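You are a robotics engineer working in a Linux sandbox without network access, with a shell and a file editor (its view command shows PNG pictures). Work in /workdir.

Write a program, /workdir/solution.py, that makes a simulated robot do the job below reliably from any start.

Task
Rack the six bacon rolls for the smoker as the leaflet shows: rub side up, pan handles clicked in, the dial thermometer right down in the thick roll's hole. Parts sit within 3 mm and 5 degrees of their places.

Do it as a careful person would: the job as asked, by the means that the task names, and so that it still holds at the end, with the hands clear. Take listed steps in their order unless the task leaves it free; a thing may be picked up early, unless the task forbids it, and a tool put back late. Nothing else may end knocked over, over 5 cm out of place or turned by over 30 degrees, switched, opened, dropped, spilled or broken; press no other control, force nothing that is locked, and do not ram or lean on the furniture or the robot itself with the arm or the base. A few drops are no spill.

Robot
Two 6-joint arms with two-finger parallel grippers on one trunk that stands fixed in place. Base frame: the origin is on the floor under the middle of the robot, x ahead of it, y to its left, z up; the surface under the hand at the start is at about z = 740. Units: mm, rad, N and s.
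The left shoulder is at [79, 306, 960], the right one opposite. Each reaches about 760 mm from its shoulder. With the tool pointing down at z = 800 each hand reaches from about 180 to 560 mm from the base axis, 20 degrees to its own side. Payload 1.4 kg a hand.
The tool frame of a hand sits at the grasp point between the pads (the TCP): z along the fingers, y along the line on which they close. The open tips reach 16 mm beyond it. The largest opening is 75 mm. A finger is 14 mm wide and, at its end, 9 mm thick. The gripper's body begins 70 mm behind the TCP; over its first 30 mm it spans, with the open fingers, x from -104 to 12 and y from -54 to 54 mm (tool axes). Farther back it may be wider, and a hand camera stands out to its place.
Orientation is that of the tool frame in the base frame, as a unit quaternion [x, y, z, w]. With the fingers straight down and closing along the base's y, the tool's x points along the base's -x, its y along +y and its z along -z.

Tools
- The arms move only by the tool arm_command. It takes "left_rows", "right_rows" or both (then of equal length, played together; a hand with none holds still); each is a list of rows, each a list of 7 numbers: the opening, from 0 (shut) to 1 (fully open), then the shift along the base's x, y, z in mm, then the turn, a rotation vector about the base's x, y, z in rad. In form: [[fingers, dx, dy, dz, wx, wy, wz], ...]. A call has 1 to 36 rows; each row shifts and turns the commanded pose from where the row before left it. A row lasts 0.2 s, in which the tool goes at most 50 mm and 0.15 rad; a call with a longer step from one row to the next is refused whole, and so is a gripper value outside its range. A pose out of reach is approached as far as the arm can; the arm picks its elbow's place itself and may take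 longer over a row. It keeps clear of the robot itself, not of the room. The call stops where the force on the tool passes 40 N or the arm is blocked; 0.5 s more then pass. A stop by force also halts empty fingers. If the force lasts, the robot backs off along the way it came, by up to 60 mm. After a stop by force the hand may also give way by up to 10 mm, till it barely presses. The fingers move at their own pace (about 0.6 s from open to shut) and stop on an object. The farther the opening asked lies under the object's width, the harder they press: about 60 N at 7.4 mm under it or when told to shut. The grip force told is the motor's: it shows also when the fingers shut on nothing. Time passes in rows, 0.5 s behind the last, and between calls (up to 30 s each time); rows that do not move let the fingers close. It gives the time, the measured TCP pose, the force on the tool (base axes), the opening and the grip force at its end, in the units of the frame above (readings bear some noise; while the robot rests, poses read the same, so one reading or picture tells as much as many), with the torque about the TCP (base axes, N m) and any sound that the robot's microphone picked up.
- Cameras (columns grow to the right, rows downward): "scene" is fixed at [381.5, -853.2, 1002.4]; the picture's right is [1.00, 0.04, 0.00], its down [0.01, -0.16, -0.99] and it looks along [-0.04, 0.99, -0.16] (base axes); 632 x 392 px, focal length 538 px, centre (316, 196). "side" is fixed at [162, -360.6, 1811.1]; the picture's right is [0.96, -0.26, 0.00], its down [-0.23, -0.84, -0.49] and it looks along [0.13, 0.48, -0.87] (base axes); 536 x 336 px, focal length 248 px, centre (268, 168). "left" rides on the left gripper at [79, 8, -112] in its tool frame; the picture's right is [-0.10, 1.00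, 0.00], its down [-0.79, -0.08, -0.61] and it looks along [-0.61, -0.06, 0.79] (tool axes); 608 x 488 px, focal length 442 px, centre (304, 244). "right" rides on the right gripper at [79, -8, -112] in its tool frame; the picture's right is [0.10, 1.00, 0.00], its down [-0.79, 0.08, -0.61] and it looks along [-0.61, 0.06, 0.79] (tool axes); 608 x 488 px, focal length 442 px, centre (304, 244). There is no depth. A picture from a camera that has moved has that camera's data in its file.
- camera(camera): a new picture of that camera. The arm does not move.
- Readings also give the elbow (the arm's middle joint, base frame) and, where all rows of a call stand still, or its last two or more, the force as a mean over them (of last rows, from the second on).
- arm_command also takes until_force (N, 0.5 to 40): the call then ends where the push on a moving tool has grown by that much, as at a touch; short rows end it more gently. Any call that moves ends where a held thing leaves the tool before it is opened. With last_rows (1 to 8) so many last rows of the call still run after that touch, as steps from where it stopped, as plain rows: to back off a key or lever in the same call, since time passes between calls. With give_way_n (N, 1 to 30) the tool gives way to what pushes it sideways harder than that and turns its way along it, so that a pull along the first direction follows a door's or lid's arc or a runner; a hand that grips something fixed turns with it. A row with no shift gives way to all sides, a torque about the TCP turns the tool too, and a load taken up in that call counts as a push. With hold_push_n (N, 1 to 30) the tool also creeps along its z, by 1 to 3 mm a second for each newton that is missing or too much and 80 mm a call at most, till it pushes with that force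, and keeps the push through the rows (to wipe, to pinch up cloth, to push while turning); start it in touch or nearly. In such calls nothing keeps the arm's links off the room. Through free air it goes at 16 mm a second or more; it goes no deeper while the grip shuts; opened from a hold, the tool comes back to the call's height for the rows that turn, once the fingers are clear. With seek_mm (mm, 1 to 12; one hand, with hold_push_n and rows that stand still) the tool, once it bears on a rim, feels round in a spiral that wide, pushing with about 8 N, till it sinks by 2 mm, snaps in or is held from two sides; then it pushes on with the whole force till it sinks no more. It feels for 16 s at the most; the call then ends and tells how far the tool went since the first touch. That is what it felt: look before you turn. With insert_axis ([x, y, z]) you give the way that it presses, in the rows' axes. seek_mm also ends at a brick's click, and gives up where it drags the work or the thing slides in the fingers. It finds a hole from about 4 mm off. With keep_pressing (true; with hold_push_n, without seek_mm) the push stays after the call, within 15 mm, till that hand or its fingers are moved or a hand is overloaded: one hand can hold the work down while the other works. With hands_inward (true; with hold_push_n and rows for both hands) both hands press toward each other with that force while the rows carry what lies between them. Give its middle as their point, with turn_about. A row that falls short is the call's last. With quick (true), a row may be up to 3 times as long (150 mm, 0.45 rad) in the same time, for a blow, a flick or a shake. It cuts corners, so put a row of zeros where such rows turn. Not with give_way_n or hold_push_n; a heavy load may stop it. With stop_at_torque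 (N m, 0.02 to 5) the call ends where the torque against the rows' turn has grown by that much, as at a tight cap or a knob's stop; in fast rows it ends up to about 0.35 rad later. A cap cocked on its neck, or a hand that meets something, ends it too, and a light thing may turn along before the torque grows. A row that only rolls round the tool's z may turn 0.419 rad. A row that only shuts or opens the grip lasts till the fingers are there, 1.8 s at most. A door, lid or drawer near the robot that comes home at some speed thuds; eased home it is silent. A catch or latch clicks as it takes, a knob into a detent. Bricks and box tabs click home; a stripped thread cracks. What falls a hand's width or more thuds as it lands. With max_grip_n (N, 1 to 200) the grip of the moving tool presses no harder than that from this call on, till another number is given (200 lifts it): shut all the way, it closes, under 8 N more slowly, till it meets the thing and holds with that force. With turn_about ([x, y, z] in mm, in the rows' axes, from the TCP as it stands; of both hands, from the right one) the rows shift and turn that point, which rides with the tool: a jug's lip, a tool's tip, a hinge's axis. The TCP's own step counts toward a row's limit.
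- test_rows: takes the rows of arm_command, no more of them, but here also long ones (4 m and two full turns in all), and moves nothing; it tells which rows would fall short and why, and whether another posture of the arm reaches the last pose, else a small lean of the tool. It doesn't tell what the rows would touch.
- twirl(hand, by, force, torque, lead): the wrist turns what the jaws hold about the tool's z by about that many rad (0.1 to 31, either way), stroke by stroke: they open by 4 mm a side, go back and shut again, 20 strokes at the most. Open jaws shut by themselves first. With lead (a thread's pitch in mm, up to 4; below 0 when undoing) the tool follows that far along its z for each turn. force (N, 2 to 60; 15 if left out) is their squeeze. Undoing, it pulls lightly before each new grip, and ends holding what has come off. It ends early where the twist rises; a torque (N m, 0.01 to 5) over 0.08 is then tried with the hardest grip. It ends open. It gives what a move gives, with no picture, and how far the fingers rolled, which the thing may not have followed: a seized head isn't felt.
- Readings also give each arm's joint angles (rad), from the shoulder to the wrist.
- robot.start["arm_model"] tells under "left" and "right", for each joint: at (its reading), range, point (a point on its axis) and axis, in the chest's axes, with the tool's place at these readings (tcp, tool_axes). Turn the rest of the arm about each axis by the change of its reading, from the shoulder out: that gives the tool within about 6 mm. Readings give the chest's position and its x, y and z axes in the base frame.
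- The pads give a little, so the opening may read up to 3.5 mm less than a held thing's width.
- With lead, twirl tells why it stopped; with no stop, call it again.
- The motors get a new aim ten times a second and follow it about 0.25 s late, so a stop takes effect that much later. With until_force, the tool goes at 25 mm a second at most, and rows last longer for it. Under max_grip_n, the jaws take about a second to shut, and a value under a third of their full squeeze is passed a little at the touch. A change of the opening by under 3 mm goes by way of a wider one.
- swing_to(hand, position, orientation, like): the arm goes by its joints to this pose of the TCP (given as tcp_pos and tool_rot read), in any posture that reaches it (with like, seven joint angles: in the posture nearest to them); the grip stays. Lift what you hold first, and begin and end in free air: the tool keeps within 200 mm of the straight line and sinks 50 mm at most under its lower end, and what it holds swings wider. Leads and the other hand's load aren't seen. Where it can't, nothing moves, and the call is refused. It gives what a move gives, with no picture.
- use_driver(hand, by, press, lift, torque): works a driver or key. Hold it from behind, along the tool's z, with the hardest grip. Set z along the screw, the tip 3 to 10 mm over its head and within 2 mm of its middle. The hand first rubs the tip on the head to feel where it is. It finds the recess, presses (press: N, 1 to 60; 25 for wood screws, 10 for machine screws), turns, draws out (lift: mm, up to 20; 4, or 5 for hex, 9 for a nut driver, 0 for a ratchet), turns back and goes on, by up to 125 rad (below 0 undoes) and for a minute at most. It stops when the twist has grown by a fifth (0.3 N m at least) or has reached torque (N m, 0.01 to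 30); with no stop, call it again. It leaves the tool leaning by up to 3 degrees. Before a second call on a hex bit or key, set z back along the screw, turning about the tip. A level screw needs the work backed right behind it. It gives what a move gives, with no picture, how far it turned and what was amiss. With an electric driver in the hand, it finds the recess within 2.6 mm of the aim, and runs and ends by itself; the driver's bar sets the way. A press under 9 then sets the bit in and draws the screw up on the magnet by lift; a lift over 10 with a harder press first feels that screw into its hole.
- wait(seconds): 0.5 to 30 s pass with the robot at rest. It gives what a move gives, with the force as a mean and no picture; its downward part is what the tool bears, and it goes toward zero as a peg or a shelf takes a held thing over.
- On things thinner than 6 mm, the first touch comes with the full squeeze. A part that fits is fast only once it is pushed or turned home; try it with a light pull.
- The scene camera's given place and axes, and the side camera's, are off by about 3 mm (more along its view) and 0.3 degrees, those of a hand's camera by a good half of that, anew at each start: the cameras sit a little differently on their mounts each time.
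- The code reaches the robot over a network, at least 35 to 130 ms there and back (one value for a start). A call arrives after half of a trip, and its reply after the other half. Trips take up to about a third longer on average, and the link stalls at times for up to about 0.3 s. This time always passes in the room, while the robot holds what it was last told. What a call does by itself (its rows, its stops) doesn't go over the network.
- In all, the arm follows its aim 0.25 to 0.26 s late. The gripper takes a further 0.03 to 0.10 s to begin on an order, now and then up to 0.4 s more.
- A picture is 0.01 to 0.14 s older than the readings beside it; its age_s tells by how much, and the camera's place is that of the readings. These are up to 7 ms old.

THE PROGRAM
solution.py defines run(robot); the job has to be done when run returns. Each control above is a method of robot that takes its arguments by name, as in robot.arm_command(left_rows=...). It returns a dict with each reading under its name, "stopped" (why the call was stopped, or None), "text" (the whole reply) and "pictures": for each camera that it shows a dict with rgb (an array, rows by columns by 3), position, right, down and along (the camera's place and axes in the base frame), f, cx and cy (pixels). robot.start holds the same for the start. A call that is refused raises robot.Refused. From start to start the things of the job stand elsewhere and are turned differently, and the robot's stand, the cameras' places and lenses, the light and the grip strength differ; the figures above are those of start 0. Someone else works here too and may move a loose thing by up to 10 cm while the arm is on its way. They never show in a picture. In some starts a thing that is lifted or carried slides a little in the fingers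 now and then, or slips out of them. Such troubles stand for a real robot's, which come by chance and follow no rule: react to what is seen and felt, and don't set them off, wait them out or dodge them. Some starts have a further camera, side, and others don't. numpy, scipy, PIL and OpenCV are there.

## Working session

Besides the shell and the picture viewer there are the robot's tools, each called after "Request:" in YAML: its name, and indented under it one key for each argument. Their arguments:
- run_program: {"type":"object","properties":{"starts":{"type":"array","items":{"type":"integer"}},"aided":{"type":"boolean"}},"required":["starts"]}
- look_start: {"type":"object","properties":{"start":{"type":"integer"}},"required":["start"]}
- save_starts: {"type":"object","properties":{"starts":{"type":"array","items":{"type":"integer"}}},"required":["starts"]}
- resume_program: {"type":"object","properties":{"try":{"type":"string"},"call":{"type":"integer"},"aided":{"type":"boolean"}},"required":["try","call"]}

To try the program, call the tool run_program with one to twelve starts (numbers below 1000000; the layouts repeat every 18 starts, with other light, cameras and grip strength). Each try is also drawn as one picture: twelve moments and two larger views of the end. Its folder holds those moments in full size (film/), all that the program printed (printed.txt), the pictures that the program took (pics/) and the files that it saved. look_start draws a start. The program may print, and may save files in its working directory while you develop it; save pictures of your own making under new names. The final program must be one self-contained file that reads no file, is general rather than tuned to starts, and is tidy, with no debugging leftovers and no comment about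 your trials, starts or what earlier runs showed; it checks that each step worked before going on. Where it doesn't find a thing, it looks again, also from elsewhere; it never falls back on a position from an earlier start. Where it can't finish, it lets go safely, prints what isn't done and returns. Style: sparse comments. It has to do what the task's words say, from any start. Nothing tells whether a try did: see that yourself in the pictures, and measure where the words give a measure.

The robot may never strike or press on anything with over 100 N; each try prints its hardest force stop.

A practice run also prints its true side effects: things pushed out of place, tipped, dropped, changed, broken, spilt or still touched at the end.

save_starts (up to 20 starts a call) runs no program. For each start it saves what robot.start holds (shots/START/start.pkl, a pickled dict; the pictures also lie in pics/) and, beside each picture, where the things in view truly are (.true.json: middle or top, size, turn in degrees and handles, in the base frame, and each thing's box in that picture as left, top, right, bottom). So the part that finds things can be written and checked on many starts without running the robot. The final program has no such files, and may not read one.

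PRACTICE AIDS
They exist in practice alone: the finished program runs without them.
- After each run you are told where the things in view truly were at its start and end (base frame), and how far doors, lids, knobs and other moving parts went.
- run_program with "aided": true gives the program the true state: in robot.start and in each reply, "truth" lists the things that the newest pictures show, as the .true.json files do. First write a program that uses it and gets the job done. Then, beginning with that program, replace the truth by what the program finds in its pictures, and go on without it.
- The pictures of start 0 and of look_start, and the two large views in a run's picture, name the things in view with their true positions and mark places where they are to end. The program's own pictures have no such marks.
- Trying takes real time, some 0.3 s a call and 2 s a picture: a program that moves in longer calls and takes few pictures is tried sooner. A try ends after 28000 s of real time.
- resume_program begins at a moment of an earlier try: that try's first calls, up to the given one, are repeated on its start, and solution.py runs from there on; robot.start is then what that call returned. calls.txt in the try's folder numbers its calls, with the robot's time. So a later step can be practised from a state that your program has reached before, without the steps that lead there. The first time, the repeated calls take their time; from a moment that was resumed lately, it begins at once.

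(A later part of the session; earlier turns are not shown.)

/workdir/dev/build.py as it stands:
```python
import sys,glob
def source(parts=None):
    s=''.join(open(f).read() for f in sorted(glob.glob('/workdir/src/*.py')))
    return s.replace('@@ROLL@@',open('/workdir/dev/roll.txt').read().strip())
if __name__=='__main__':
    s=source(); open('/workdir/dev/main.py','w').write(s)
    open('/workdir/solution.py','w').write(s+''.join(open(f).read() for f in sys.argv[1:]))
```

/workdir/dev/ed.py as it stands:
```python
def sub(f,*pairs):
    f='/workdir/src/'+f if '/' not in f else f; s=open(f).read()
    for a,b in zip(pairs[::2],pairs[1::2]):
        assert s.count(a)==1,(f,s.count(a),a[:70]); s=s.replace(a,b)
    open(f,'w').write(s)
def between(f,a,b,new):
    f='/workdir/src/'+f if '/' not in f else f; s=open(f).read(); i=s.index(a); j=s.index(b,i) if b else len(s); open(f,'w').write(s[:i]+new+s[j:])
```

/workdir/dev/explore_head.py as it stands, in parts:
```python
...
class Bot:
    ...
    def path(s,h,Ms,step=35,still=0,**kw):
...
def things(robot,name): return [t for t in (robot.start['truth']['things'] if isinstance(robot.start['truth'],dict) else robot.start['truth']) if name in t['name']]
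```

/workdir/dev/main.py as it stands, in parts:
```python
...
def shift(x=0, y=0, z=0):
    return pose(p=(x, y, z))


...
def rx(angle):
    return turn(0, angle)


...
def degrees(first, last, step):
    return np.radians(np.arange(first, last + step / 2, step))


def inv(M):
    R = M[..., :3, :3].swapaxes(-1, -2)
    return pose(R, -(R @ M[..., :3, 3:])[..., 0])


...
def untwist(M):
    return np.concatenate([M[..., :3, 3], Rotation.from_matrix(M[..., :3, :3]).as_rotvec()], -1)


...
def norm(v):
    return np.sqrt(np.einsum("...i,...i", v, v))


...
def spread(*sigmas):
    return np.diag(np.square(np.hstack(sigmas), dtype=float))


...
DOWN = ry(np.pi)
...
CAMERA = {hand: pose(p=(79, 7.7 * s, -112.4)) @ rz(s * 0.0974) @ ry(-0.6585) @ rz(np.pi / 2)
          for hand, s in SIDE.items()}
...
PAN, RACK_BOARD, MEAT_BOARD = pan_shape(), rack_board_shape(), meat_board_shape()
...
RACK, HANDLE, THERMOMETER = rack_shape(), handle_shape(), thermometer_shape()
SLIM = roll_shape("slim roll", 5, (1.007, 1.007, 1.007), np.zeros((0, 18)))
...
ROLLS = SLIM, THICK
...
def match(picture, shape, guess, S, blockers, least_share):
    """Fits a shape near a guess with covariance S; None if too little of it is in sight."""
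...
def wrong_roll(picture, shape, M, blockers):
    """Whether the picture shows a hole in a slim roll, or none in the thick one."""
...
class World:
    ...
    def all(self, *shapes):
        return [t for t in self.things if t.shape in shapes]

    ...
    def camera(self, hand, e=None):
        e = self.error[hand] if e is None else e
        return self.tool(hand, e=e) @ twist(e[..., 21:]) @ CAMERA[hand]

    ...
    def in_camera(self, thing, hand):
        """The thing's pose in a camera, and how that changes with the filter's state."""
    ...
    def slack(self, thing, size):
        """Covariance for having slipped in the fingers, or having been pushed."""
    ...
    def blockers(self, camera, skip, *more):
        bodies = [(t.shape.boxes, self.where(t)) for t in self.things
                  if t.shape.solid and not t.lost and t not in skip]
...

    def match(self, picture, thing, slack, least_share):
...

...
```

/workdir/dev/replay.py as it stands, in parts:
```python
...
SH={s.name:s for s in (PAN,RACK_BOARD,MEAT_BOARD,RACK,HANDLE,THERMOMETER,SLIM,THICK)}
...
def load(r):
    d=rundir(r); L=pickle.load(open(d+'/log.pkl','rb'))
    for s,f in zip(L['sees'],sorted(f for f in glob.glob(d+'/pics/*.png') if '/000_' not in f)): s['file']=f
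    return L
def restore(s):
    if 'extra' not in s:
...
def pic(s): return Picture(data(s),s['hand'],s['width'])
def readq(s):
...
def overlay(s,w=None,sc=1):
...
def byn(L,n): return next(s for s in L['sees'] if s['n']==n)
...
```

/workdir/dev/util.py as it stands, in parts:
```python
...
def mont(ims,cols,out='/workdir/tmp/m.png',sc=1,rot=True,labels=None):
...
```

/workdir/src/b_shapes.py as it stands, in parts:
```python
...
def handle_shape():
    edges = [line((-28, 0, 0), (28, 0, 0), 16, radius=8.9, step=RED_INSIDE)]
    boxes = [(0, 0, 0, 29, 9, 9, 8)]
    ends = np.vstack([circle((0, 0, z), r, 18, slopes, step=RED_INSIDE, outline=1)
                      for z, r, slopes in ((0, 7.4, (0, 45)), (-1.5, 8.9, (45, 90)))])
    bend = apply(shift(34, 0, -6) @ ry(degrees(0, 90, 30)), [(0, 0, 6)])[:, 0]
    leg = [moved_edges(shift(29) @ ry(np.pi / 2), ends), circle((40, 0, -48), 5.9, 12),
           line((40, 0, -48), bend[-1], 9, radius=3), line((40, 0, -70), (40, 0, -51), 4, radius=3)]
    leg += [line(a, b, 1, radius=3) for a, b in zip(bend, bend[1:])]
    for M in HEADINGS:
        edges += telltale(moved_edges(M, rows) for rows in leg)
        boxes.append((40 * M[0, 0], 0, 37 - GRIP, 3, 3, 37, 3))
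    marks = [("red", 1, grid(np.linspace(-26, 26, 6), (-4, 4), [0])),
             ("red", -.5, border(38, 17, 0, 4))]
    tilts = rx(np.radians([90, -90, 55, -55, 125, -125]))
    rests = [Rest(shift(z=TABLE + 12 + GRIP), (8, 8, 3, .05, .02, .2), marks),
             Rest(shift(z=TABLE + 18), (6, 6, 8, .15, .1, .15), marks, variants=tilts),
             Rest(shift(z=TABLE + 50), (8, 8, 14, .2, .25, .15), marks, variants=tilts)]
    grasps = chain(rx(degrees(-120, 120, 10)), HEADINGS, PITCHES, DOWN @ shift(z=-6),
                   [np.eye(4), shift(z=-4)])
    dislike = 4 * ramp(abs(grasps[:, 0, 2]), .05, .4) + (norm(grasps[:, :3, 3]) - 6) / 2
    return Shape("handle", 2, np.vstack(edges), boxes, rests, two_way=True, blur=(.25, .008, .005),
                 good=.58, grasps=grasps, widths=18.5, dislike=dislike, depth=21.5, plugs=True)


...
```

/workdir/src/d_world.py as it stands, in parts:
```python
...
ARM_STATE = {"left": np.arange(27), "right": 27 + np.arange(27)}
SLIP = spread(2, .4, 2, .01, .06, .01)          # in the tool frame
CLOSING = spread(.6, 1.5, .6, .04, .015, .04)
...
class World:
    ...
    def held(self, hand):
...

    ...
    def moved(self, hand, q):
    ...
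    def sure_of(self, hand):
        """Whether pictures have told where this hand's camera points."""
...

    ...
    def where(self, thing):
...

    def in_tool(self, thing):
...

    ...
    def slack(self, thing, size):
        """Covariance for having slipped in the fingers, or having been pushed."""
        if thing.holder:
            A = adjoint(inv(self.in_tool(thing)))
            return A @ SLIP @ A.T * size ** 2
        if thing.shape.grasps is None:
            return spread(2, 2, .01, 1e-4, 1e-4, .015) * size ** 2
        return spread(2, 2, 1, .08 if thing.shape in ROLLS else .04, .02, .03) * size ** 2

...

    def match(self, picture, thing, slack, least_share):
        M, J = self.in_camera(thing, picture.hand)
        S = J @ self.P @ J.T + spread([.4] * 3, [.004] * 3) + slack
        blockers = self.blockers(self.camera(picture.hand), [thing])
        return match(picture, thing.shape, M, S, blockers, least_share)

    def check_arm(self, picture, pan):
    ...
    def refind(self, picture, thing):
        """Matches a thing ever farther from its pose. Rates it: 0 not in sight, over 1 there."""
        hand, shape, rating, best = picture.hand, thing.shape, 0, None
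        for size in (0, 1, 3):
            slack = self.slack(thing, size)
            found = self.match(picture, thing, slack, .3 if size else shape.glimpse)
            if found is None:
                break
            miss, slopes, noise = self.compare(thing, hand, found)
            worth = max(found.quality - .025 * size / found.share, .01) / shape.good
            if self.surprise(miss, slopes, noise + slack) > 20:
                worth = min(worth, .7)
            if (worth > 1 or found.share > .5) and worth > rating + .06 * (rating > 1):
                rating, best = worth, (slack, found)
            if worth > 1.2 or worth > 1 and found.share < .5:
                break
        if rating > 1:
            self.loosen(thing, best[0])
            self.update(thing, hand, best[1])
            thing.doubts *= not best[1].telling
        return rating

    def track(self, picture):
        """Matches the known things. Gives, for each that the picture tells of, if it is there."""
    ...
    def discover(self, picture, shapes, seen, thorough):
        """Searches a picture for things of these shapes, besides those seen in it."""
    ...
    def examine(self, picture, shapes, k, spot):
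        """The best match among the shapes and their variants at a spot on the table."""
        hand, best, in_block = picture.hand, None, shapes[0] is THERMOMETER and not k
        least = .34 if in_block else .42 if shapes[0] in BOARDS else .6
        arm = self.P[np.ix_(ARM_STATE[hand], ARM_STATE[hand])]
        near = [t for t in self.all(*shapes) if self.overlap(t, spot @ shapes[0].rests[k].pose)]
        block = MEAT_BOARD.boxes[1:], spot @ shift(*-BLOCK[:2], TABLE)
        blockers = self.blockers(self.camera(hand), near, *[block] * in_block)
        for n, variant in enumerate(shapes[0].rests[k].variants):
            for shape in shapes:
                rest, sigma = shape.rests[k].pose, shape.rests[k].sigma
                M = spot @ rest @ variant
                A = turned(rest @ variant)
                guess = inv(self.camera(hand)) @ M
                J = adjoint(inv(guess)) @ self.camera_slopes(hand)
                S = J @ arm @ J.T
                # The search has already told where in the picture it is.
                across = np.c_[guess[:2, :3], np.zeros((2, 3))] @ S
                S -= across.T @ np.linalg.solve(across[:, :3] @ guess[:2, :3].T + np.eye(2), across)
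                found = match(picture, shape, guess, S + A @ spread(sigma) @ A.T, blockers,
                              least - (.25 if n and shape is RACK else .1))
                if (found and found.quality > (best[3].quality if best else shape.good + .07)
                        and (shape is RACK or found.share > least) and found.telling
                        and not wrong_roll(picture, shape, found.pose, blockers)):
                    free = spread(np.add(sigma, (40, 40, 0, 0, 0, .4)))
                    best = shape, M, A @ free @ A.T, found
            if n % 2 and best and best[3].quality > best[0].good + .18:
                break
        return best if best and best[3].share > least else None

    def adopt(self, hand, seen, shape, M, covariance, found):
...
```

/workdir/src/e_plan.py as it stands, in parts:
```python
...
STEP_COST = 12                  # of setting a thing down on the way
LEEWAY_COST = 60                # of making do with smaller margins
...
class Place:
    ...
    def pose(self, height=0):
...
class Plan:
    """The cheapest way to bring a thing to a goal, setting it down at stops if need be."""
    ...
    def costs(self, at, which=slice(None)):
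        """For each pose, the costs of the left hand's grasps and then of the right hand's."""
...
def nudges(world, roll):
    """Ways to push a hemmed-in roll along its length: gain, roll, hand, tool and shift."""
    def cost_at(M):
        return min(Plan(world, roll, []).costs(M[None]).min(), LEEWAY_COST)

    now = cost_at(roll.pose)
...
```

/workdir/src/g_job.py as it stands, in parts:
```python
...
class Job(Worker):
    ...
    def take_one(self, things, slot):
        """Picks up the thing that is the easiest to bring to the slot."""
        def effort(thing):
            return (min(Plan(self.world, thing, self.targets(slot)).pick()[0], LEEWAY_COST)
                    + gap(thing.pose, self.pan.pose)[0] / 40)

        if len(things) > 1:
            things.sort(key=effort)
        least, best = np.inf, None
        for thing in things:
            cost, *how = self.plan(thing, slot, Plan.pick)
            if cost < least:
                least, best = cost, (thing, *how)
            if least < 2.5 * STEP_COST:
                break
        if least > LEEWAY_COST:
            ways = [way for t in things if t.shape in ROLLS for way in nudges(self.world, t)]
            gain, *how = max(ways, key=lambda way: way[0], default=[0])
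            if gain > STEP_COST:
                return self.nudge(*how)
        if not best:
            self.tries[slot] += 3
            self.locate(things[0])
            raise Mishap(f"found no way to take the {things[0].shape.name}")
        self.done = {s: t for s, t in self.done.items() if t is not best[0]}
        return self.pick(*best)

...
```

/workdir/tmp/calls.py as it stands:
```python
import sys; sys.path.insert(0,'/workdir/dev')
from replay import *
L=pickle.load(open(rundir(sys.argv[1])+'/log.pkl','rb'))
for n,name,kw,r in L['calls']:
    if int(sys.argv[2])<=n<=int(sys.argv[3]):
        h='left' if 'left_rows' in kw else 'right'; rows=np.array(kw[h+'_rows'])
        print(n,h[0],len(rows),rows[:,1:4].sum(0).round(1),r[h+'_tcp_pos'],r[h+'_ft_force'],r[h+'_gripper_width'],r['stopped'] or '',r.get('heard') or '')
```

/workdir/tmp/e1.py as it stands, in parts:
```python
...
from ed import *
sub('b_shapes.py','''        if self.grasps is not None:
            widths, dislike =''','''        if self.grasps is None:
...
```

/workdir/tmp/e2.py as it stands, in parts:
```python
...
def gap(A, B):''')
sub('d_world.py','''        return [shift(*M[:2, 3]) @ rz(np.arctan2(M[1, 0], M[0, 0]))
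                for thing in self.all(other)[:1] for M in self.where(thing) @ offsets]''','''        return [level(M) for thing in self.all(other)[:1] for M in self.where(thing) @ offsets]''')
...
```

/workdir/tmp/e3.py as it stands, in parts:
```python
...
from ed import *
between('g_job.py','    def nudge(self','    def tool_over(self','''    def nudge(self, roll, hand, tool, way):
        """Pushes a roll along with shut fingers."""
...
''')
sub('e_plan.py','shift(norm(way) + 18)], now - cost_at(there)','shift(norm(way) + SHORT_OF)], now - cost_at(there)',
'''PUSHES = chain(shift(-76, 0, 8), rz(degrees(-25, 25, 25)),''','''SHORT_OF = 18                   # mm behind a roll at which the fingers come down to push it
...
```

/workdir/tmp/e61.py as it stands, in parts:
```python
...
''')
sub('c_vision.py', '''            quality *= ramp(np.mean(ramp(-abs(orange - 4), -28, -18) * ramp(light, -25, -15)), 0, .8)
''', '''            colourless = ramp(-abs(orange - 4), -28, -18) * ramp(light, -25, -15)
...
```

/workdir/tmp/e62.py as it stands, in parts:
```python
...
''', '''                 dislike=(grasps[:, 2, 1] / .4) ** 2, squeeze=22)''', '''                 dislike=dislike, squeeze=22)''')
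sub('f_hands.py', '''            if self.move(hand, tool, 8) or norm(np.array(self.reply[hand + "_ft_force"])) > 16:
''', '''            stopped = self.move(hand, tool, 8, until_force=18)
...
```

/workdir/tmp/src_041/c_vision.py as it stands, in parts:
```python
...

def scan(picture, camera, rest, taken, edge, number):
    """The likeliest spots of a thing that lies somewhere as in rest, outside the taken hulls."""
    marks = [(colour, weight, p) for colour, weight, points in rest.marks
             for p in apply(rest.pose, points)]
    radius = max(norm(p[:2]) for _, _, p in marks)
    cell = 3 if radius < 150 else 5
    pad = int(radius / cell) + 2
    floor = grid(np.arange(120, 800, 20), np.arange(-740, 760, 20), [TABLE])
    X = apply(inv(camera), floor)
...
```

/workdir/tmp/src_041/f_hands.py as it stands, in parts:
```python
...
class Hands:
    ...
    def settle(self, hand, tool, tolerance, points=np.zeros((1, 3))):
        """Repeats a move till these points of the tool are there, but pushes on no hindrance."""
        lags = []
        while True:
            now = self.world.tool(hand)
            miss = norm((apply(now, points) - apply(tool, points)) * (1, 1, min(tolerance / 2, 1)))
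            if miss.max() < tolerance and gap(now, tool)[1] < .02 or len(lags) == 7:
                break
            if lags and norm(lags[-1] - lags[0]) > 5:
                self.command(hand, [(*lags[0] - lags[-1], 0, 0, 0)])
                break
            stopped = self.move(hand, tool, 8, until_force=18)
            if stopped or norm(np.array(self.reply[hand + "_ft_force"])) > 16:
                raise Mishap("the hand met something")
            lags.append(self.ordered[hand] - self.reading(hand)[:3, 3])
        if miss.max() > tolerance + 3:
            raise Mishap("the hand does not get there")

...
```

```bash
cd /workdir && cat > tmp/t74.py <<'E'
import sys; sys.path.insert(0,'dev')
from replay import *
A=load('042_start310'); B=load('042_start314')
ims=[overlay(byn(A,n))[:410] for n in (408,410,416)]+[overlay(byn(B,n))[:410] for n in (10,16,30)]
mont(ims,3,sc=.8,labels='408 410 416 10 16 30'.split())
for t in byn(B,10)['truth']: print({k:v for k,v in t.items() if k in('name','centre','yaw','tilt')})
for n in (408,410,416):
  for t in byn(A,n)['truth']:
    if 'handle' in t['name']: print(n,{k:v for k,v in t.items() if k in('name','centre','yaw','tilt')})
E
python tmp/t74.py; python tmp/calls.py 042_start310 405 411 | cut -c1-200
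```

```text
{'name': 'blue drip pan', 'centre': [465.0, -8.0, 755.0], 'yaw': -90.0, 'tilt': 0}
{'name': 'wire cradle rack', 'centre': [367.0, -349.0, 763.0], 'yaw': -88.0, 'tilt': 0}
{'name': 'wire cradle rack', 'centre': [504.0, -344.0, 763.0], 'yaw': -88.0, 'tilt': 0}
{'name': 'slim bacon roll', 'centre': [349.0, 398.0, 768.0], 'yaw': -94.0, 'tilt': 0}
{'name': 'slim bacon roll', 'centre': [355.0, 301.0, 768.0], 'yaw': -93.0, 'tilt': 0}
{'name': 'slim bacon roll', 'centre': [358.0, 219.0, 768.0], 'yaw': -89.0, 'tilt': 0}
{'name': 'slim bacon roll', 'centre': [492.0, 218.0, 768.0], 'yaw': -92.0, 'tilt': 0}
{'name': 'slim bacon roll', 'centre': [494.0, 297.0, 768.0], 'yaw': -87.0, 'tilt': 0}
{'name': 'thick bacon roll', 'centre': [538.0, 448.0, 769.0], 'yaw': -31.0, 'tilt': 8}
{'name': 'dial meat thermometer', 'centre': [592.0, 210.0, 798.0], 'yaw': -90.0, 'tilt': 0}
{'name': 'red pan handle', 'centre': [598.0, -267.0, 795.0], 'yaw': 2.0, 'tilt': 0}
{'name': 'red pan handle', 'centre': [603.0, -416.0, 795.0], 'yaw': 2.0, 'tilt': 0}
{'name': 'white meat board', 'centre': [457.0, 300.0, 780.0], 'yaw': -90.0, 'tilt': 0}
{'name': 'rack board', 'centre': [464.0, -346.0, 758.0], 'yaw': -88.0, 'tilt': 0}
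408 {'name': 'red pan handle', 'centre': [365.0, 181.0, 789.0], 'yaw': 90.0, 'tilt': 0}
408 {'name': 'red pan handle', 'centre': [516.0, -380.0, 831.0], 'yaw': 1.0, 'tilt': 0}
410 {'name': 'red pan handle', 'centre': [365.0, 181.0, 789.0], 'yaw': 90.0, 'tilt': 0}
410 {'name': 'red pan handle', 'centre': [363.0, -100.0, 833.0], 'yaw': -90.0, 'tilt': 9}
416 {'name': 'red pan handle', 'centre': [365.0, 181.0, 789.0], 'yaw': 90.0, 'tilt': 0}
416 {'name': 'red pan handle', 'centre': [372.0, -102.0, 809.0], 'yaw': -91.0, 'tilt': 11}
405 r 2 [-0.1  0.1 -1.1] [514.1, -383.1, 836.1] [-0.7, -0.1, 0.3] 32.2  
406 r 1 [0. 0. 0.] [514.1, -383.0, 836.0] [-0.7, 0.8, 0.6] 17.6  
407 r 9 [-0.1 -0.1 39.7] [515.1, -382.7, 872.7] [0.7, 0.5, -0.7] 17.6  
409 r 19 [-150.7  291.     6. ] [363.4, -90.6, 879.6] [0.7, 0.1, -0.1] 17.7  
411 r 5 [  2.4  -0.2 -22. ] [365.7, -91.6, 857.3] [1.3, 0.8, -1.0] 17.7  
```

View /workdir/tmp/m.png

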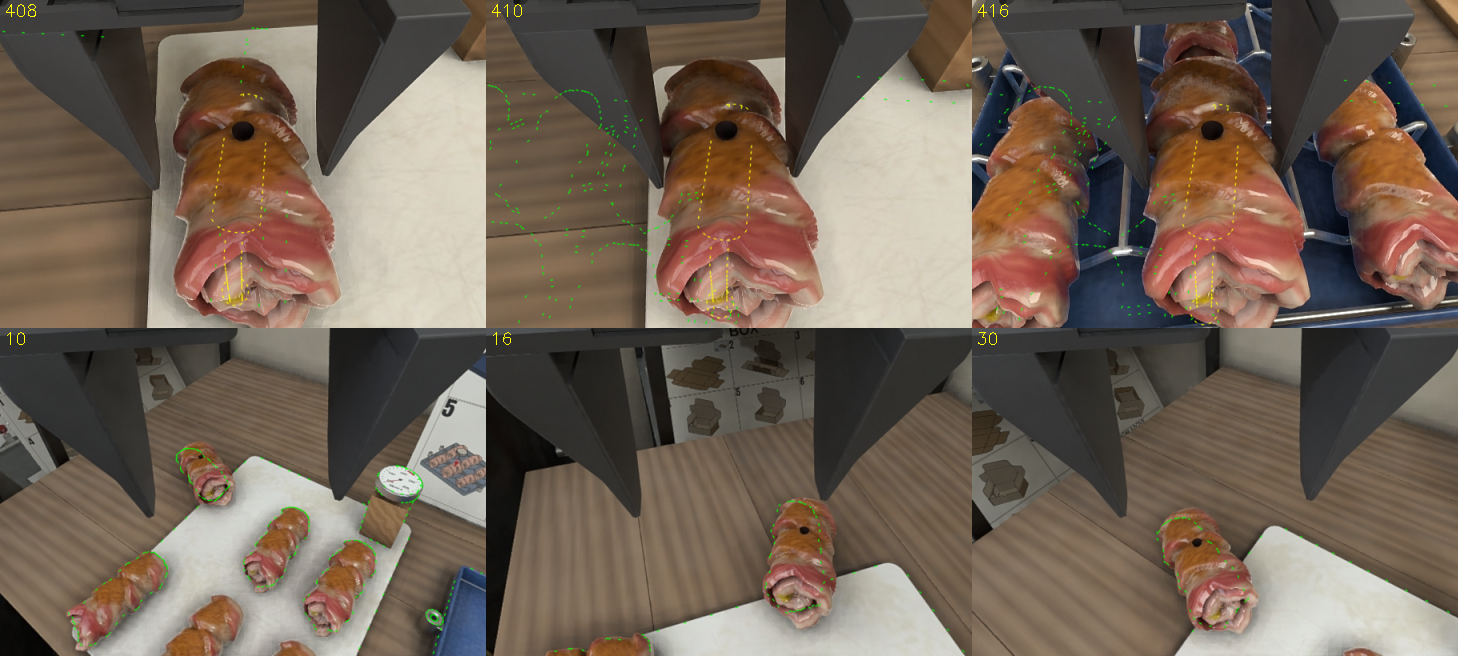

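```bash
cd /workdir && sed -i "s|sorted(f for f in glob.glob(d+'/pics/\*.png') if '/000_' not in f)|sorted((f for f in glob.glob(d+'/pics/*.png') if '/000_' not in f),key=lambda f:int(os.path.basename(f).split('_')[0]))|" dev/replay.py && cat > tmp/t74.py <<'E'
import sys; sys.path.insert(0,'dev')
from replay import *
A=load('042_start310'); B=load('042_start314')
ims=[overlay(byn(A,n)) for n in (408,410,416)]
mont(ims,3,sc=.85,labels='408 410 416'.split())
s=byn(B,10); w=restore(s['post']); C=w.camera('left')
for name,g,m in s['matches']:
    if 'roll' in name and m and (C@m[0])[1,3]>415 and (C@m[0])[0,3]>450: M=C@m[0]; print(name,(C@g)[:3,3],M[:3,3],M[2,:3],round(np.degrees(np.arctan2(M[1,0],M[0,0]))),round(m[1],2),round(m[2],2))
E
python tmp/t74.py
```

```text
slim roll [534.6  458.53 766.52] [525.49 461.14 768.91] [-0.22  0.06  0.97] 65 0.72 1.0
thick roll [534.6  458.54 771.45] [537.6  470.46 754.79] [-0.2   0.02  0.98] 63 0.74 1.0
slim roll [534.6  458.53 766.52] [528.87 465.77 766.92] [0.05 0.03 1.  ] -72 0.45 1.0
thick roll [534.6  458.54 771.45] [520.32 460.76 773.59] [-0.06 -0.24  0.97] -102 0.5 1.0
slim roll [534.6  458.53 766.52] [525.97 465.8  763.86] [-0.15  0.28  0.95] 66 0.75 1.0
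thick roll [534.6  458.54 771.45] [520.68 473.31 759.62] [-0.07  0.36  0.93] 78 0.62 1.0
slim roll [534.6  458.53 766.52] [526.27 464.55 768.97] [ 0.08 -0.42  0.91] -73 0.42 1.0
thick roll [534.6  458.54 771.45] [522.86 466.66 775.41] [ 0.1  -0.36  0.93] -93 0.44 1.0
slim roll [534.6  458.53 766.52] [525.82 453.88 773.73] [-0.27 -0.17  0.95] 65 0.66 1.0
thick roll [534.6  458.54 771.45] [539.36 459.98 763.37] [-0.27 -0.34  0.9 ] 73 0.54 1.0
slim roll [534.6  458.53 766.52] [542.5  463.39 777.87] [0.25 0.68 0.69] -77 0.48 1.0
thick roll [534.6  458.54 771.45] [528.47 459.68 781.02] [0.26 0.33 0.91] -81 0.43 1.0
slim roll [509.98 430.09 766.51] [508.02 438.97 765.68] [-0.29 -0.44  0.85] 9 0.46 0.71
thick roll [509.98 430.1  771.44] [509.22 439.85 789.1 ] [-0.29 -0.16  0.94] 25 0.55 0.99
slim roll [509.98 430.09 766.51] [509.11 440.86 768.48] [ 0.21 -0.38  0.9 ] -167 0.44 0.72
thick roll [509.98 430.1  771.44] [508.52 439.37 775.05] [0.05 0.24 0.97] -169 0.4 0.97
slim roll [509.98 430.09 766.51] [507.75 432.38 770.43] [-0.33  0.41  0.85] 15 0.45 0.72
thick roll [509.98 430.1  771.44] [506.85 439.28 782.22] [-0.27  0.21  0.94] 15 0.5 0.96
slim roll [509.98 430.09 766.51] [511.97 438.66 784.31] [ 0.22 -0.27  0.94] -174 0.44 0.97
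thick roll [509.98 430.1  771.44] [511.26 443.38 782.87] [ 0.25 -0.51  0.82] -169 0.43 0.95
slim roll [509.98 430.09 766.51] [501.47 433.06 773.68] [-0.32 -0.9   0.31] 4 0.36 0.83
thick roll [509.98 430.1  771.44] [513.82 431.94 791.07] [-0.08 -0.61  0.79] 5 0.45 1.0
slim roll [509.98 430.09 766.51] [511.98 435.73 776.07] [-0.02  0.84  0.54] -178 0.38 0.95
thick roll [509.98 430.1  771.44] [502.56 437.02 783.72] [0.05 0.6  0.79] -174 0.43 1.0
```

View /workdir/tmp/m.png

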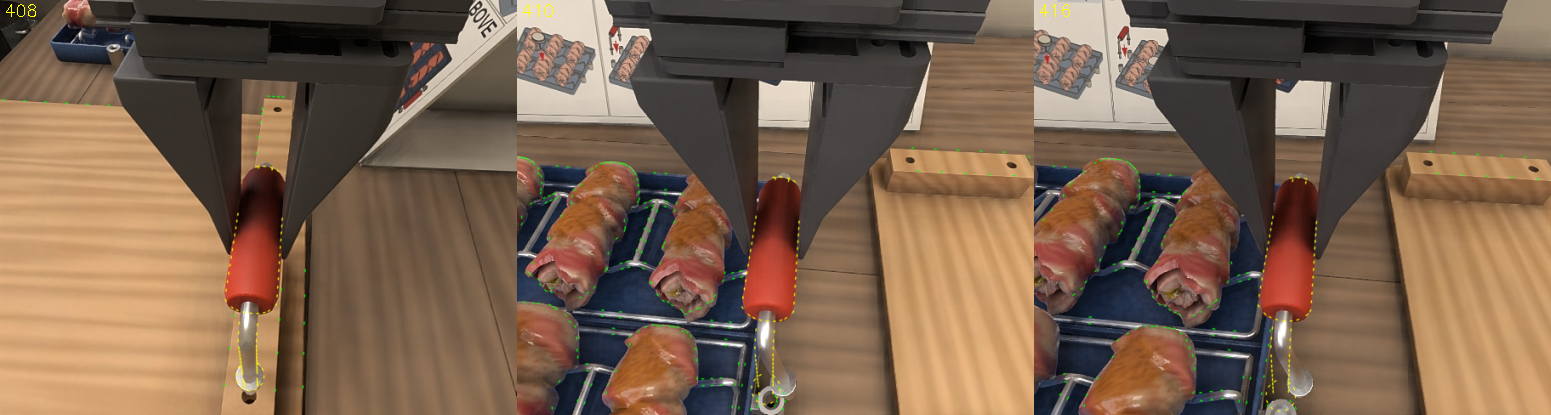

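```bash
cd /workdir && cat > tmp/t75.py <<'E'
import sys; sys.path.insert(0,'dev')
from replay import *
B=load('042_start314')
for n in (10,12,14,16,22,24,30,38):
    s=byn(B,n); w=restore(s['post']); p=pic(s); t=w.all(SLIM)[3]; M=w.in_camera(t,'left')[0]; C=w.camera('left'); bl=w.blockers(C,[t]); out=[]
    for shape in ROLLS:
        for k in (1,1.1,1.2):
            G=M.copy(); G[:3,3]*=k
            m=match(p,shape,G,spread(5,5,5,.2,.1,.1),bl,.3)
            out.append(f'{m.quality:.2f}{"W" if wrong_roll(p,shape,m.pose,bl) else " "}z{(C@m.pose)[2,3]:.0f}' if m else '-')
    print(n,round(norm(M[:3,3])),out)
E
python tmp/t75.py; grep -n "row 1 steps" -B12 runs/042_start313/notes.txt | cut -c1-200 | tail -16
```

```text
10 510 ['0.78Wz767', '0.75Wz730', '0.74 z700', '0.88 z769', '0.83 z744', '0.79 z701']
12 260 ['0.83Wz776', '0.77 z761', '0.72 z745', '0.88 z767', '0.87 z766', '0.81 z751']
14 424 ['-', '-', '-', '0.88 z770', '-', '-']
16 329 ['0.79Wz773', '0.75Wz747', '0.75Wz724', '0.89 z768', '0.86 z758', '0.78 z728']
22 550 ['0.81Wz779', '0.76 z740', '0.76 z709', '0.89 z774', '0.86 z750', '0.85 z723']
24 327 ['0.80Wz778', '0.74 z753', '0.72 z724', '0.86 z772', '0.82 z766', '0.72 z730']
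30 317 ['0.79Wz778', '0.77Wz750', '0.74Wz726', '0.90 z769', '0.89 z767', '0.81 z733']
38 307 ['0.82Wz784', '0.72Wz752', '0.70Wz733', '0.88 z768', '0.85 z761', '0.79 z746']
127- #182 l 0.3s pan 0.99/0.0, slim1 0.89/0.5, slim4 0.84/1.0 (-2.4,-1.0,2.2;0,0), rack0 0.82/0.3
128- #185 l 0.3s pan 0.99/0.1, slim1 0.90/0.9, slim4 0.93/1.0 (-3.0,-0.6,2.8;0,0), rack0 0.87/0.4
129-  => off [ 0.7 -0.1  0.5 -0.3  0.1  0.2]
130-WORK_ON far left roll
131-NUDGE slim0 left at [271.7 189.9 768.3] by [-55.   -2.1   0. ] z=[0.0, -0.0, -1.0]
132- #187 l 0.4s pan 0.83/0.2, slim0 0.85/0.3, meatB 1.00/0.2, slim4 0.84/0.4, rack0 0.91/0.3, rack1 0.98/0.1
133-LOCATE slim0
134- #193 l 0.3s pan 0.89/0.2, slim0 0.78/1.0, slim2 0.78/0.6, slim3 0.77/0.3, rack1 0.99/0.2
135-WORK_ON far left roll
136-PICK slim0 left w=43 at [213.2 188.7 767.9] z=[-0.02, -0.01, -1.0] y=[0.05, 1.0, -0.01]
137-   #194 left hand out of reach, approached as far as the arm can: row 11 (row 11: the arm would meet the robot's body; short by 3.0 mm and 0.07 rad) F [-0.7, 0.0, 1.0]
138- #195 l 0.3s pan 0.89/0.1, slim0 0.90/0.7, slim2 0.91/0.9, slim3 0.91/0.5, rack1 0.95/0.1
139:MISHAP row 1 steps farther than a row can; nothing moved
```

```bash
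cd /workdir && F='^(WORK_ON|PICK|PUT|MISHAP|LOCATE|INSPECT|DROP|NUDGE|  =>|   #)'; sed -n '130,200p' runs/042_start313/notes.txt | grep -E "$F" | cut -c1-200 | head -32; echo; awk '/WORK_ON near left/{f=1} f' runs/042_start315/notes.txt | grep -E "$F" | cut -c1-170 | head -44; grep -c NUDGE runs/042*/notes.txt
```

```text
WORK_ON far left roll
NUDGE slim0 left at [271.7 189.9 768.3] by [-55.   -2.1   0. ] z=[0.0, -0.0, -1.0]
LOCATE slim0
WORK_ON far left roll
PICK slim0 left w=43 at [213.2 188.7 767.9] z=[-0.02, -0.01, -1.0] y=[0.05, 1.0, -0.01]
   #194 left hand out of reach, approached as far as the arm can: row 11 (row 11: the arm would meet the robot's body; short by 3.0 mm and 0.07 rad) F [-0.7, 0.0, 1.0]
MISHAP row 1 steps farther than a row can; nothing moved
   #199 left hand out of reach, approached as far as the arm can: row 2 (row 2: the arm would meet the robot's body; short by 7.0 mm and 0.0 rad) F [-0.5, -0.2, -0.3]
WORK_ON far left roll
PICK slim0 left w=42 at [213.7 188.6 768.8] z=[-0.25, 0.26, -0.93] y=[0.06, 0.97, 0.25]
   #204 stopped in row 5 (left hand): the force on the tool changed by as much as was asked; the commanded pose now lies on the row's line, as far along as the tool got F [0.7, -0.2, -0.4]
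MISHAP the hand met something
WORK_ON far left roll
PICK slim0 left w=43 at [213.8 188.3 768.9] z=[-0.01, -0.01, -1.0] y=[0.06, 1.0, -0.01]
MISHAP the slim roll is gone
WORK_ON far left roll
LOCATE slim0
PICK slim0 left w=42 at [214.3 188.2 767.9] z=[-0.23, 0.34, -0.91] y=[0.05, 0.94, 0.34]
MISHAP the hand does not get there
WORK_ON far left roll
PICK slim0 left w=43 at [214.1 188.  768.7] z=[-0.0, -0.03, -1.0] y=[0.06, 1.0, -0.03]
MISHAP the slim roll is gone
WORK_ON far left roll
LOCATE slim0
PICK slim0 right w=42 at [210.4 188.9 769. ] z=[-0.1, 0.23, -0.97] y=[0.17, 0.96, 0.21]
PUT slim0 w=41.4 final=True at [426.4  23.7 775.9] z=[-0.13, 0.24, -0.96] intool [ 0.9 -0.2  8.8]
  => off [ 0.6 -0.5  0.2 -0.2  0.7 -0.4]
WORK_ON near right roll
NUDGE slim2 left at [253.4 238.4 769.4] by [-39.9   3.1   0. ] z=[0.0, -0.0, -1.0]
LOCATE slim2
WORK_ON near right roll
PICK slim3 left w=43 at [258.5 280.7 770.1] z=[-0.02, -0.15, -0.99] y=[0.07, 0.99, -0.15]

WORK_ON near left roll
PICK slim2 left w=43 at [498.9 330.2 771.5] z=[0.01, 0.63, -0.78] y=[0.03, 0.78, 0.63]
MISHAP the hand met something
WORK_ON near left roll
PICK slim2 left w=43 at [498.9 330.5 771.6] z=[0.14, 0.62, -0.77] y=[0.03, 0.77, 0.63]
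MISHAP the hand met something
WORK_ON near left roll
PICK slim2 left w=43 at [498.7 330.5 771.5] z=[0.5, 0.44, -0.74] y=[0.03, 0.85, 0.53]
MISHAP the hand met something
WORK_ON near left roll
PICK slim2 left w=43 at [499.1 330.5 771.6] z=[0.01, 0.63, -0.78] y=[0.03, 0.77, 0.63]
MISHAP the hand met something
WORK_ON near left roll
PICK slim2 left w=43 at [498.2 330.9 771.8] z=[0.26, 0.61, -0.75] y=[0.02, 0.77, 0.63]
MISHAP the hand met something
WORK_ON near left roll
PICK slim2 left w=43 at [498.2 331.  771.7] z=[0.5, 0.45, -0.74] y=[0.02, 0.85, 0.53]
MISHAP the hand met something
WORK_ON near left roll
PICK slim2 left w=43 at [498.5 331.  771.8] z=[0.01, 0.63, -0.77] y=[0.02, 0.77, 0.63]
MISHAP the hand met something
WORK_ON near left roll
PICK slim2 left w=43 at [498.6 330.9 771.7] z=[0.26, 0.61, -0.75] y=[0.02, 0.77, 0.64]
MISHAP the hand met something
WORK_ON near left roll
PICK slim2 left w=43 at [498.7 331.  771.7] z=[0.5, 0.54, -0.67] y=[0.02, 0.77, 0.64]
MISHAP the hand met something
WORK_ON near left roll
PICK slim2 left w=43 at [499.3 330.9 771.9] z=[0.71, 0.36, -0.61] y=[0.02, 0.85, 0.53]
PUT slim2 w=42.5 final=False at [483.6 253.  768.2] z=[0.59, 0.4, -0.7] intool [-15.8   1.2  25.4]
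  => off [ 0.3  0.9  2.1  1.1 -0.1 -0.1]
WORK_ON near left roll
PICK slim2 left w=43 at [483.9 253.6 770.4] z=[-0.01, 0.02, -1.0] y=[-0.71, 0.7, 0.02]
PUT slim2 w=42.3 final=True at [409.4  74.3 776.3] z=[-0.01, 0.01, -1.0] intool [-0.7  0.7 10.5]
  => off [ 1.3 -0.7  0.4  0.2 -0.1 -0.4]
INSPECT far right roll
WORK_ON thick roll
PICK thick left w=55 at [531.1 377.8 773.5] z=[0.13, -0.0, -0.99] y=[0.02, 1.0, 0.0]
PUT thick w=53.9 final=True at [410.4  -5.3 781.3] z=[0.12, -0.0, -0.99] intool [-0.5  0.6 10.8]
  => off [ 0.5 -0.6  0.3  0.  -0.2 -0.1]
INSPECT thick roll
WORK_ON thermometer
PICK ther left w=47 at [628.1 208.8 839.2] z=[0.65, 0.0, -0.76] y=[0.0, 1.0, 0.01]
PUT ther w=45.5 final=True at [411.1  -6.6 851.2] z=[0.62, -0.16, -0.77] intool [-3.6  0.4  3.2]
runs/042_start310/notes.txt:1
runs/042_start311/notes.txt:1
runs/042_start312/notes.txt:2
runs/042_start313/notes.txt:2
runs/042_start314/notes.txt:0
runs/042_start315/notes.txt:1
```

```bash
cd /workdir && cat > tmp/t76.py <<'E'
import sys; sys.path.insert(0,'dev')
from replay import *
c=Counter(); bad=[]
for d in sorted(glob.glob('runs/036_*'))[:10]+glob.glob('runs/042_start31[125]'):
    r=os.path.basename(d); L=load(r)
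    for s in L['sees'][::2]:
        ms=[(n,m) for n,g,m in s['matches'] if 'roll' in n and m and m[1]>.7]
        if not ms or s['wanted']: continue
        w=restore(s['post']); p=pic(s); C=w.camera(s['hand'])
        for t in w.all(*ROLLS):
            M=w.in_camera(t,s['hand'])[0]
            if t.lost or not any(norm(m[0][:3,3]-M[:3,3])<10 for n,m in ms): continue
            x=wrong_roll(p,t.shape,M,w.blockers(C,[t])); c[t.shape.name,bool(x)]+=1
            if x: bad.append((r,s['n'],t.shape.name,round(norm(M[:3,3])),t.holder))
print(c); print(bad[:40])
E
python tmp/t76.py
```

```text
Counter({('slim roll', False): 1264, ('thick roll', False): 227, ('slim roll', True): 2, ('thick roll', True): 1})
[('036_start200', 292, 'slim roll', 146, 'left'), ('036_start200', 368, 'slim roll', 146, 'left'), ('042_start315', 216, 'thick roll', 254, None)]
```

```bash
cd /workdir && cat > tmp/e4.py <<'E'
import sys; sys.path.insert(0,'dev')
from ed import *
sub('c_vision.py','''def scan(picture''','''def which_roll(picture, M, blockers):
    """The kind of roll that fits best at about this pose, and its match."""
    fits = [(shape, found) for shape in ROLLS
            if (found := match(picture, shape, M, spread(5, 5, 5, .2, .1, .1), blockers, .3))
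            and not wrong_roll(picture, shape, found.pose, blockers)]
    return max(fits, key=lambda fit: fit[1].quality, default=(None, None))


def scan(picture''')
sub('d_world.py','''        return match(picture, thing.shape, M, S, blockers, least_share)
''','''        found = match(picture, thing.shape, M, S, blockers, least_share)
        if found and thing.shape is SLIM and not thing.holder:
            found.quality /= 1 + wrong_roll(picture, SLIM, found.pose, blockers)
        return found
''',
'''        return best if best and best[3].share > least else None
''','''        if best and best[0] in ROLLS:
            shape, found = which_roll(picture, best[3].pose, blockers)
            best = found and (shape, *best[1:3], found)
        return best if best and best[3].share > least else None
''',
'''SLIP = spread(2, .4, 2, .01, .06, .01)          # in the tool frame''','''SLIP = spread(2, .4, 2, .015, .06, .015)        # in the tool frame''',
'''            return A @ SLIP @ A.T * size ** 2
''','''            rolling = spread(0, 0, 0, .05 * (thing.shape in (HANDLE, *ROLLS)), 0, 0)
            return (A @ SLIP @ A.T + rolling) * size ** 2
''',
'''            if worth > 1.2 or worth > 1 and found.share < .5:
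                break
''','''            if worth > max(1.2, .8 / shape.good) or worth > 1 and found.share < .5 * thing.rests:
                break
'''.replace('.5 * thing.rests','.5 - bool(thing.holder)'))
sub('f_hands.py','''[(*lags[0] - lags[-1], 0, 0, 0)]''','''[(*np.clip(lags[0] - lags[-1], -9, 9), 0, 0, 0)]''')
sub('e_plan.py','''        return min(Plan(world, roll, []).costs(M[None]).min(), LEEWAY_COST)
''','''        near_trunk = max(world.edge + 130 - M[0, 3], 0) / 4
        return min(Plan(world, roll, []).costs(M[None]).min(), LEEWAY_COST) + near_trunk
'''.replace('world.edge + 130','280'))
sub('g_job.py','''        if least > LEEWAY_COST:
            ways = [way for t in things if t.shape in ROLLS for way in nudges(self.world, t)]
''','''        if least > 1.5 * STEP_COST and things[0].shape in ROLLS:
            ways = [way for t in (best[:1] if best else things) for way in nudges(self.world, t)]
''')
E
python tmp/e4.py; awk 'length>100' src/*.py; cat > tmp/t77.py <<'E'
import sys; sys.path.insert(0,'dev')
from replay import *
def redo(L,n,w=None):
    s=byn(L,n); w=w or restore(s['pre']); w.moved(s['hand'],readq(s)); p=pic(s); t0=time.process_time(); seen=w.track(p) if w.sure_of(s['hand']) else {}
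    for ss in s['wanted']: w.discover(p,tuple(SH[x] for x in ss),seen,False)
    return w,seen,s
if __name__=='__main__':
  B=load('042_start314'); w,seen,s=redo(B,10)
  print([(t.shape.name,t.pose[:3,3].round().tolist()) for t in w.things])
  A=load('042_start310'); ims=[]
  for n in (410,416,454):
    w,seen,s=redo(A,n); t=w.held('right'); print(n,seen.get(t),np.degrees(np.arccos(w.where(t)[2,2])),[u['tilt'] for u in s['truth'] if 'handle' in u['name']])
E
python tmp/t77.py
```

```text
            if worth > max(1.2, .8 / shape.good) or worth > 1 and found.share < .5 - bool(thing.holder):
[('pan', [465.0, -0.0, 740.0]), ('slim roll', [490.0, 227.0, 763.0]), ('slim roll', [491.0, 308.0, 763.0]), ('slim roll', [340.0, 403.0, 768.0]), ('thick roll', [534.0, 465.0, 763.0]), ('thermometer', [586.0, 221.0, 840.0]), ('meat board', [451.0, 308.0, 740.0])]
410 True 2.220584032618986 [0, 9]
416 True 0.614043904076388 [0, 11]
454 True 2.1421757419009775 [0, 31]
```

```bash
cd /workdir && cat > tmp/t78.py <<'E'
import sys; sys.path.insert(0,'tmp')
from t77 import *
A=load('042_start310'); ims=[]
for n in (408,410,416,422,454):
    s=byn(A,n); w=restore(s['pre']); w.moved('right',readq(s)); p=pic(s); t=w.held('right'); M=w.in_camera(t,'right')[0]; out=[]
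    for size in (0,1,3):
        f=w.match(p,t,w.slack(t,size),.2); v=untwist(inv(M)@f.pose); out.append(f'{f.quality:.2f} {v[:3].round(1)} {np.degrees(v[3:]).round(0)}')
    print(n,out); bl=w.blockers(w.camera('right'),[t]); out=[]
    for a in (-30,-20,-10,10,20,30):
        f=match(p,HANDLE,M@rx(np.radians(a)),spread(2,1,2,.05,.05,.02),bl,.2); v=untwist(inv(M)@f.pose); out.append(f'{a}: {f.quality:.2f} {np.degrees(v[3]).round(0)}')
    print('   ',out)
E
python tmp/t78.py
```

```text
408 ['0.83 [-0.7  0.9 -0. ] [ 0. -1.  0.]', '0.83 [-0.7  0.9 -0. ] [ 0. -1.  0.]', '0.83 [-0.7  0.9 -0. ] [ 0. -1.  0.]']
    ['-30: 0.49 -35.0', '-20: 0.61 -20.0', '-10: 0.56 -8.0', '10: 0.54 11.0', '20: 0.47 19.0', '30: 0.41 28.0']
410 ['0.47 [-0.3 -0.5  2. ] [-0. -1. -0.]', '0.72 [-1.7 -0.1 -4.6] [3. 2. 0.]', '0.73 [-0.3  0.2 -7.4] [ 3. -1.  1.]']
    ['-30: 0.44 -28.0', '-20: 0.50 -21.0', '-10: 0.78 -8.0', '10: 0.66 12.0', '20: 0.65 16.0', '30: 0.64 29.0']
416 ['0.59 [-0.8 -0.1  0.3] [ 2.  0. -0.]', '0.61 [-0.  -0.1 -0.8] [ 3. -1. -0.]', '0.65 [ 3.6  0.2 -6.3] [ 5. -8. -0.]']
    ['-30: 0.47 -26.0', '-20: 0.57 -15.0', '-10: 0.62 -9.0', '10: 0.61 14.0', '20: 0.57 19.0', '30: 0.59 35.0']
422 ['0.61 [ 3.   0.2 -4.6] [1. 1. 0.]', '0.66 [ 2.6  0.1 -4.1] [ 7.  2. -0.]', '0.85 [ 3.2  0.2 -4.9] [-11.   1.   0.]']
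    ['-30: 0.48 -25.0', '-20: 0.53 -24.0', '-10: 0.85 -11.0', '10: 0.59 10.0', '20: 0.57 16.0', '30: 0.62 28.0']
454 ['0.65 [ 2.7  0.2 -0.5] [2. 1. 0.]', '0.64 [ 2.6  0.2 -0.4] [2. 1. 0.]', '0.57 [ 7.1  0.7 -6.2] [ 8. -6. -1.]']
    ['-30: 0.84 -31.0', '-20: 0.51 -17.0', '-10: 0.51 -11.0', '10: 0.69 8.0', '20: 0.65 21.0', '30: 0.69 33.0']
```

```bash
cd /workdir && cat > tmp/e5.py <<'E'
import sys; sys.path.insert(0,'dev')
from ed import *
sub('d_world.py','''    def match(self, picture, thing, slack, least_share):''','''    def match(self, picture, thing, slack, least_share, rolled=0):''',
'''        found = match(picture, thing.shape, M, S, blockers, least_share)''','''        found = match(picture, thing.shape, M @ rx(rolled), S, blockers, least_share)''',
'''        for size in (0, 1, 3):
            slack = self.slack(thing, size)
            found = self.match(picture, thing, slack, .3 if size else shape.glimpse)
            if found is None:
                break
''','''        swivels = (.2, -.2, .5, -.5) if thing.holder and shape is HANDLE else ()
        for size, rolled in [(0, 0), (1, 0), (3, 0)] + [(3, angle) for angle in swivels]:
            slack = self.slack(thing, size)
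            found = self.match(picture, thing, slack, .3 if size else shape.glimpse, rolled)
            if found is None:
                break
''',
'''            if worth > max(1.2, .8 / shape.good) or worth > 1 and found.share < .5 - bool(thing.holder):
                break
''','''            glimpsed = found.share < .5 and not thing.holder
            if worth > (1 if glimpsed else 1.2) and (glimpsed or found.quality > .8):
                break
''')
E
python tmp/e5.py; awk 'length>100' src/*.py; cat > tmp/t79.py <<'E'
import sys; sys.path.insert(0,'tmp')
from t77 import *
A=load('042_start310'); w=None
for n in (410,414,416,422,427,430,431,437,442,454,457,460):
    w,seen,s=redo(A,n,w); t=w.held('right'); print(n,seen.get(t),np.degrees(np.arccos(w.where(t)[2,2])).round(1),[u['tilt'] for u in s['truth'] if 'handle' in u['name']][1], w.in_tool(t)[:3,3],(w.where(t)@shift(z=-31))[:3,3]-w.all(PAN)[0].pose[:3,3]+(365,42,740)-[u['centre'] for u in s['truth'] if 'handle' in u['name']][1])
E
python tmp/t79.py
```

```text
410 True 2.2 9 [ 1.11  0.68 11.48] [-0.35  5.18  1.92]
414 True 8.9 9 [ 0.67  0.73 12.66] [-0.29  0.47  1.31]
416 True 10.8 11 [ 0.67  0.71 12.85] [-0.5   0.28  0.97]
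422 True 11.3 12 [ 0.5   0.68 12.61] [ 0.05  0.6  -0.  ]
427 True 10.7 11 [ 0.45  0.69 12.58] [ 0.31  0.12 -0.03]
430 True 11.1 11 [ 0.43  0.69 12.67] [ 0.46 -0.06  0.48]
431 True 11.1 11 [ 0.43  0.69 12.69] [ 0.48 -0.08  0.56]
437 True 13.5 14 [ 0.39  0.71 12.17] [ 0.59 -0.9   0.43]
442 True 14.4 15 [ 0.42  0.71 12.13] [-0.25  0.49  0.19]
454 True 30.9 31 [-0.42  0.79  9.23] [ 1.12 -0.16 -0.26]
457 True 31.6 32 [-0.43  0.79  9.39] [0.4  0.02 0.18]
460 True 31.5 32 [-0.45  0.78  9.49] [0.37 0.35 0.06]
```

```bash
cd /workdir && cat > tmp/t80.py <<'E'
import sys; sys.path.insert(0,'dev')
from replay import *
c=Counter()
for d in sorted(glob.glob('runs/03[2356]_*')+glob.glob('runs/04[12]_*')):
    r=os.path.basename(d)
    if not os.path.exists(d+'/log.pkl'): continue
    L=pickle.load(open(d+'/log.pkl','rb')); seq=[]; last=None
    for s in L['sees']+[None]:
        held=[(i,t) for i,t in enumerate(s['post']['things']) if t[2]] if s else []
        key=held[0][0] if held else None
        if key!=last and seq:
            name=seq[0][1]; c[name]+=1
            if len(seq)>2:
                A,B=(CAMERA[x[3]]@x[2] for x in (seq[0],seq[min(3,len(seq)-1)])); v=np.r_[B[:3,3]-A[:3,3],np.degrees(Rotation.from_matrix(B[:3,:3]@A[:3,:3].T).as_rotvec())]
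                if norm(v[:3])>2.5 or (norm(v[3:])>4 and name!='thermometer') : print(r,seq[0][0],name,v.round(1))
            seq=[]
        last=key
        if held: seq.append((s['n'],held[0][1][0],held[0][1][1],held[0][1][2]))
print(c)
E
python tmp/t80.py
```

```text
033_start106 42 rack [-1.8  0.1 -0.2 -0.4 -5.8 -0.2]
035_start110 248 thermometer [-0.1  0.2  2.6  0.8  0.3 -0.3]
035_start111 352 slim roll [-1.2 -0.   1.1  2.4 14.7 -0.1]
035_start113 33 rack [-0.2 -1.   2.9  4.6 -0.2  0.2]
036_start202 249 handle [-0.6 -0.   3.6  1.8  0.5  0.3]
036_start206 302 handle [ 6.3  0.4  9.5 -1.8 -2.6  1.7]
036_start206 327 handle [ 0.2  0.1  6.1 -2.2  0.4  0.1]
042_start310 408 handle [ 3.  -0.2  1.  -0.6  6.8  0.1]
042_start312 187 slim roll [-1.   1.2  8.2  3.8 15.4  6.6]
Counter({'slim roll': 272, 'rack': 100, 'handle': 69, 'thick roll': 54, 'thermometer': 33})
```

```bash
cd /workdir && for d in runs/0{24,26,27,28,29,30,32,33,35,36,41,42}_*; do awk -v d=$(basename $d) '/^PICK/{n++; w=$2} /^MISHAP.*slipped out/{s=s" "n":"w} END{if(s)print d, "picks="n, s}' $d/notes.txt; done
```

```text
024_start5 picks=25  19:slim4 20:slim4
024_start8 picks=13  2:rack1 13:thick
026_start14 picks=12  9:slim3
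027_start17 picks=5  1:slim2
029_start14 picks=13  2:rack1
032_start101 picks=15  9:slim3 10:slim3
032_start103 picks=12  2:rack0
033_start141 picks=14  1:rack1
035_start110 picks=13  6:slim1 9:thick
035_start111 picks=19  3:slim0 10:slim4 12:slim2 16:slim0
035_start113 picks=14  9:thick
035_start114 picks=12  8:thick
036_start200 picks=31  4:slim4 6:slim2
036_start202 picks=12  2:rack0
036_start203 picks=14  5:slim3 7:slim0
036_start209 picks=13  3:rack1
041_start303 picks=5  3:rack1
042_start315 picks=26  1:slim4 6:slim4
```

```bash
cd /workdir && cat > tmp/e6.py <<'E'
import sys; sys.path.insert(0,'dev')
from ed import *
sub('b_shapes.py','''PITCHES, DOWN @ shift(z=-6),
                   [np.eye(4), shift(z=-4)])''','''PITCHES, DOWN,
                   [shift(z=-back) for back in (2, 6, 10)])''','(norm(grasps[:, :3, 3]) - 6) / 2','(norm(grasps[:, :3, 3]) - 2) / 4')
E
python tmp/e6.py; python dev/build.py dev/tail.py; awk 'length>100' src/*.py
```

```text
(no output)
```

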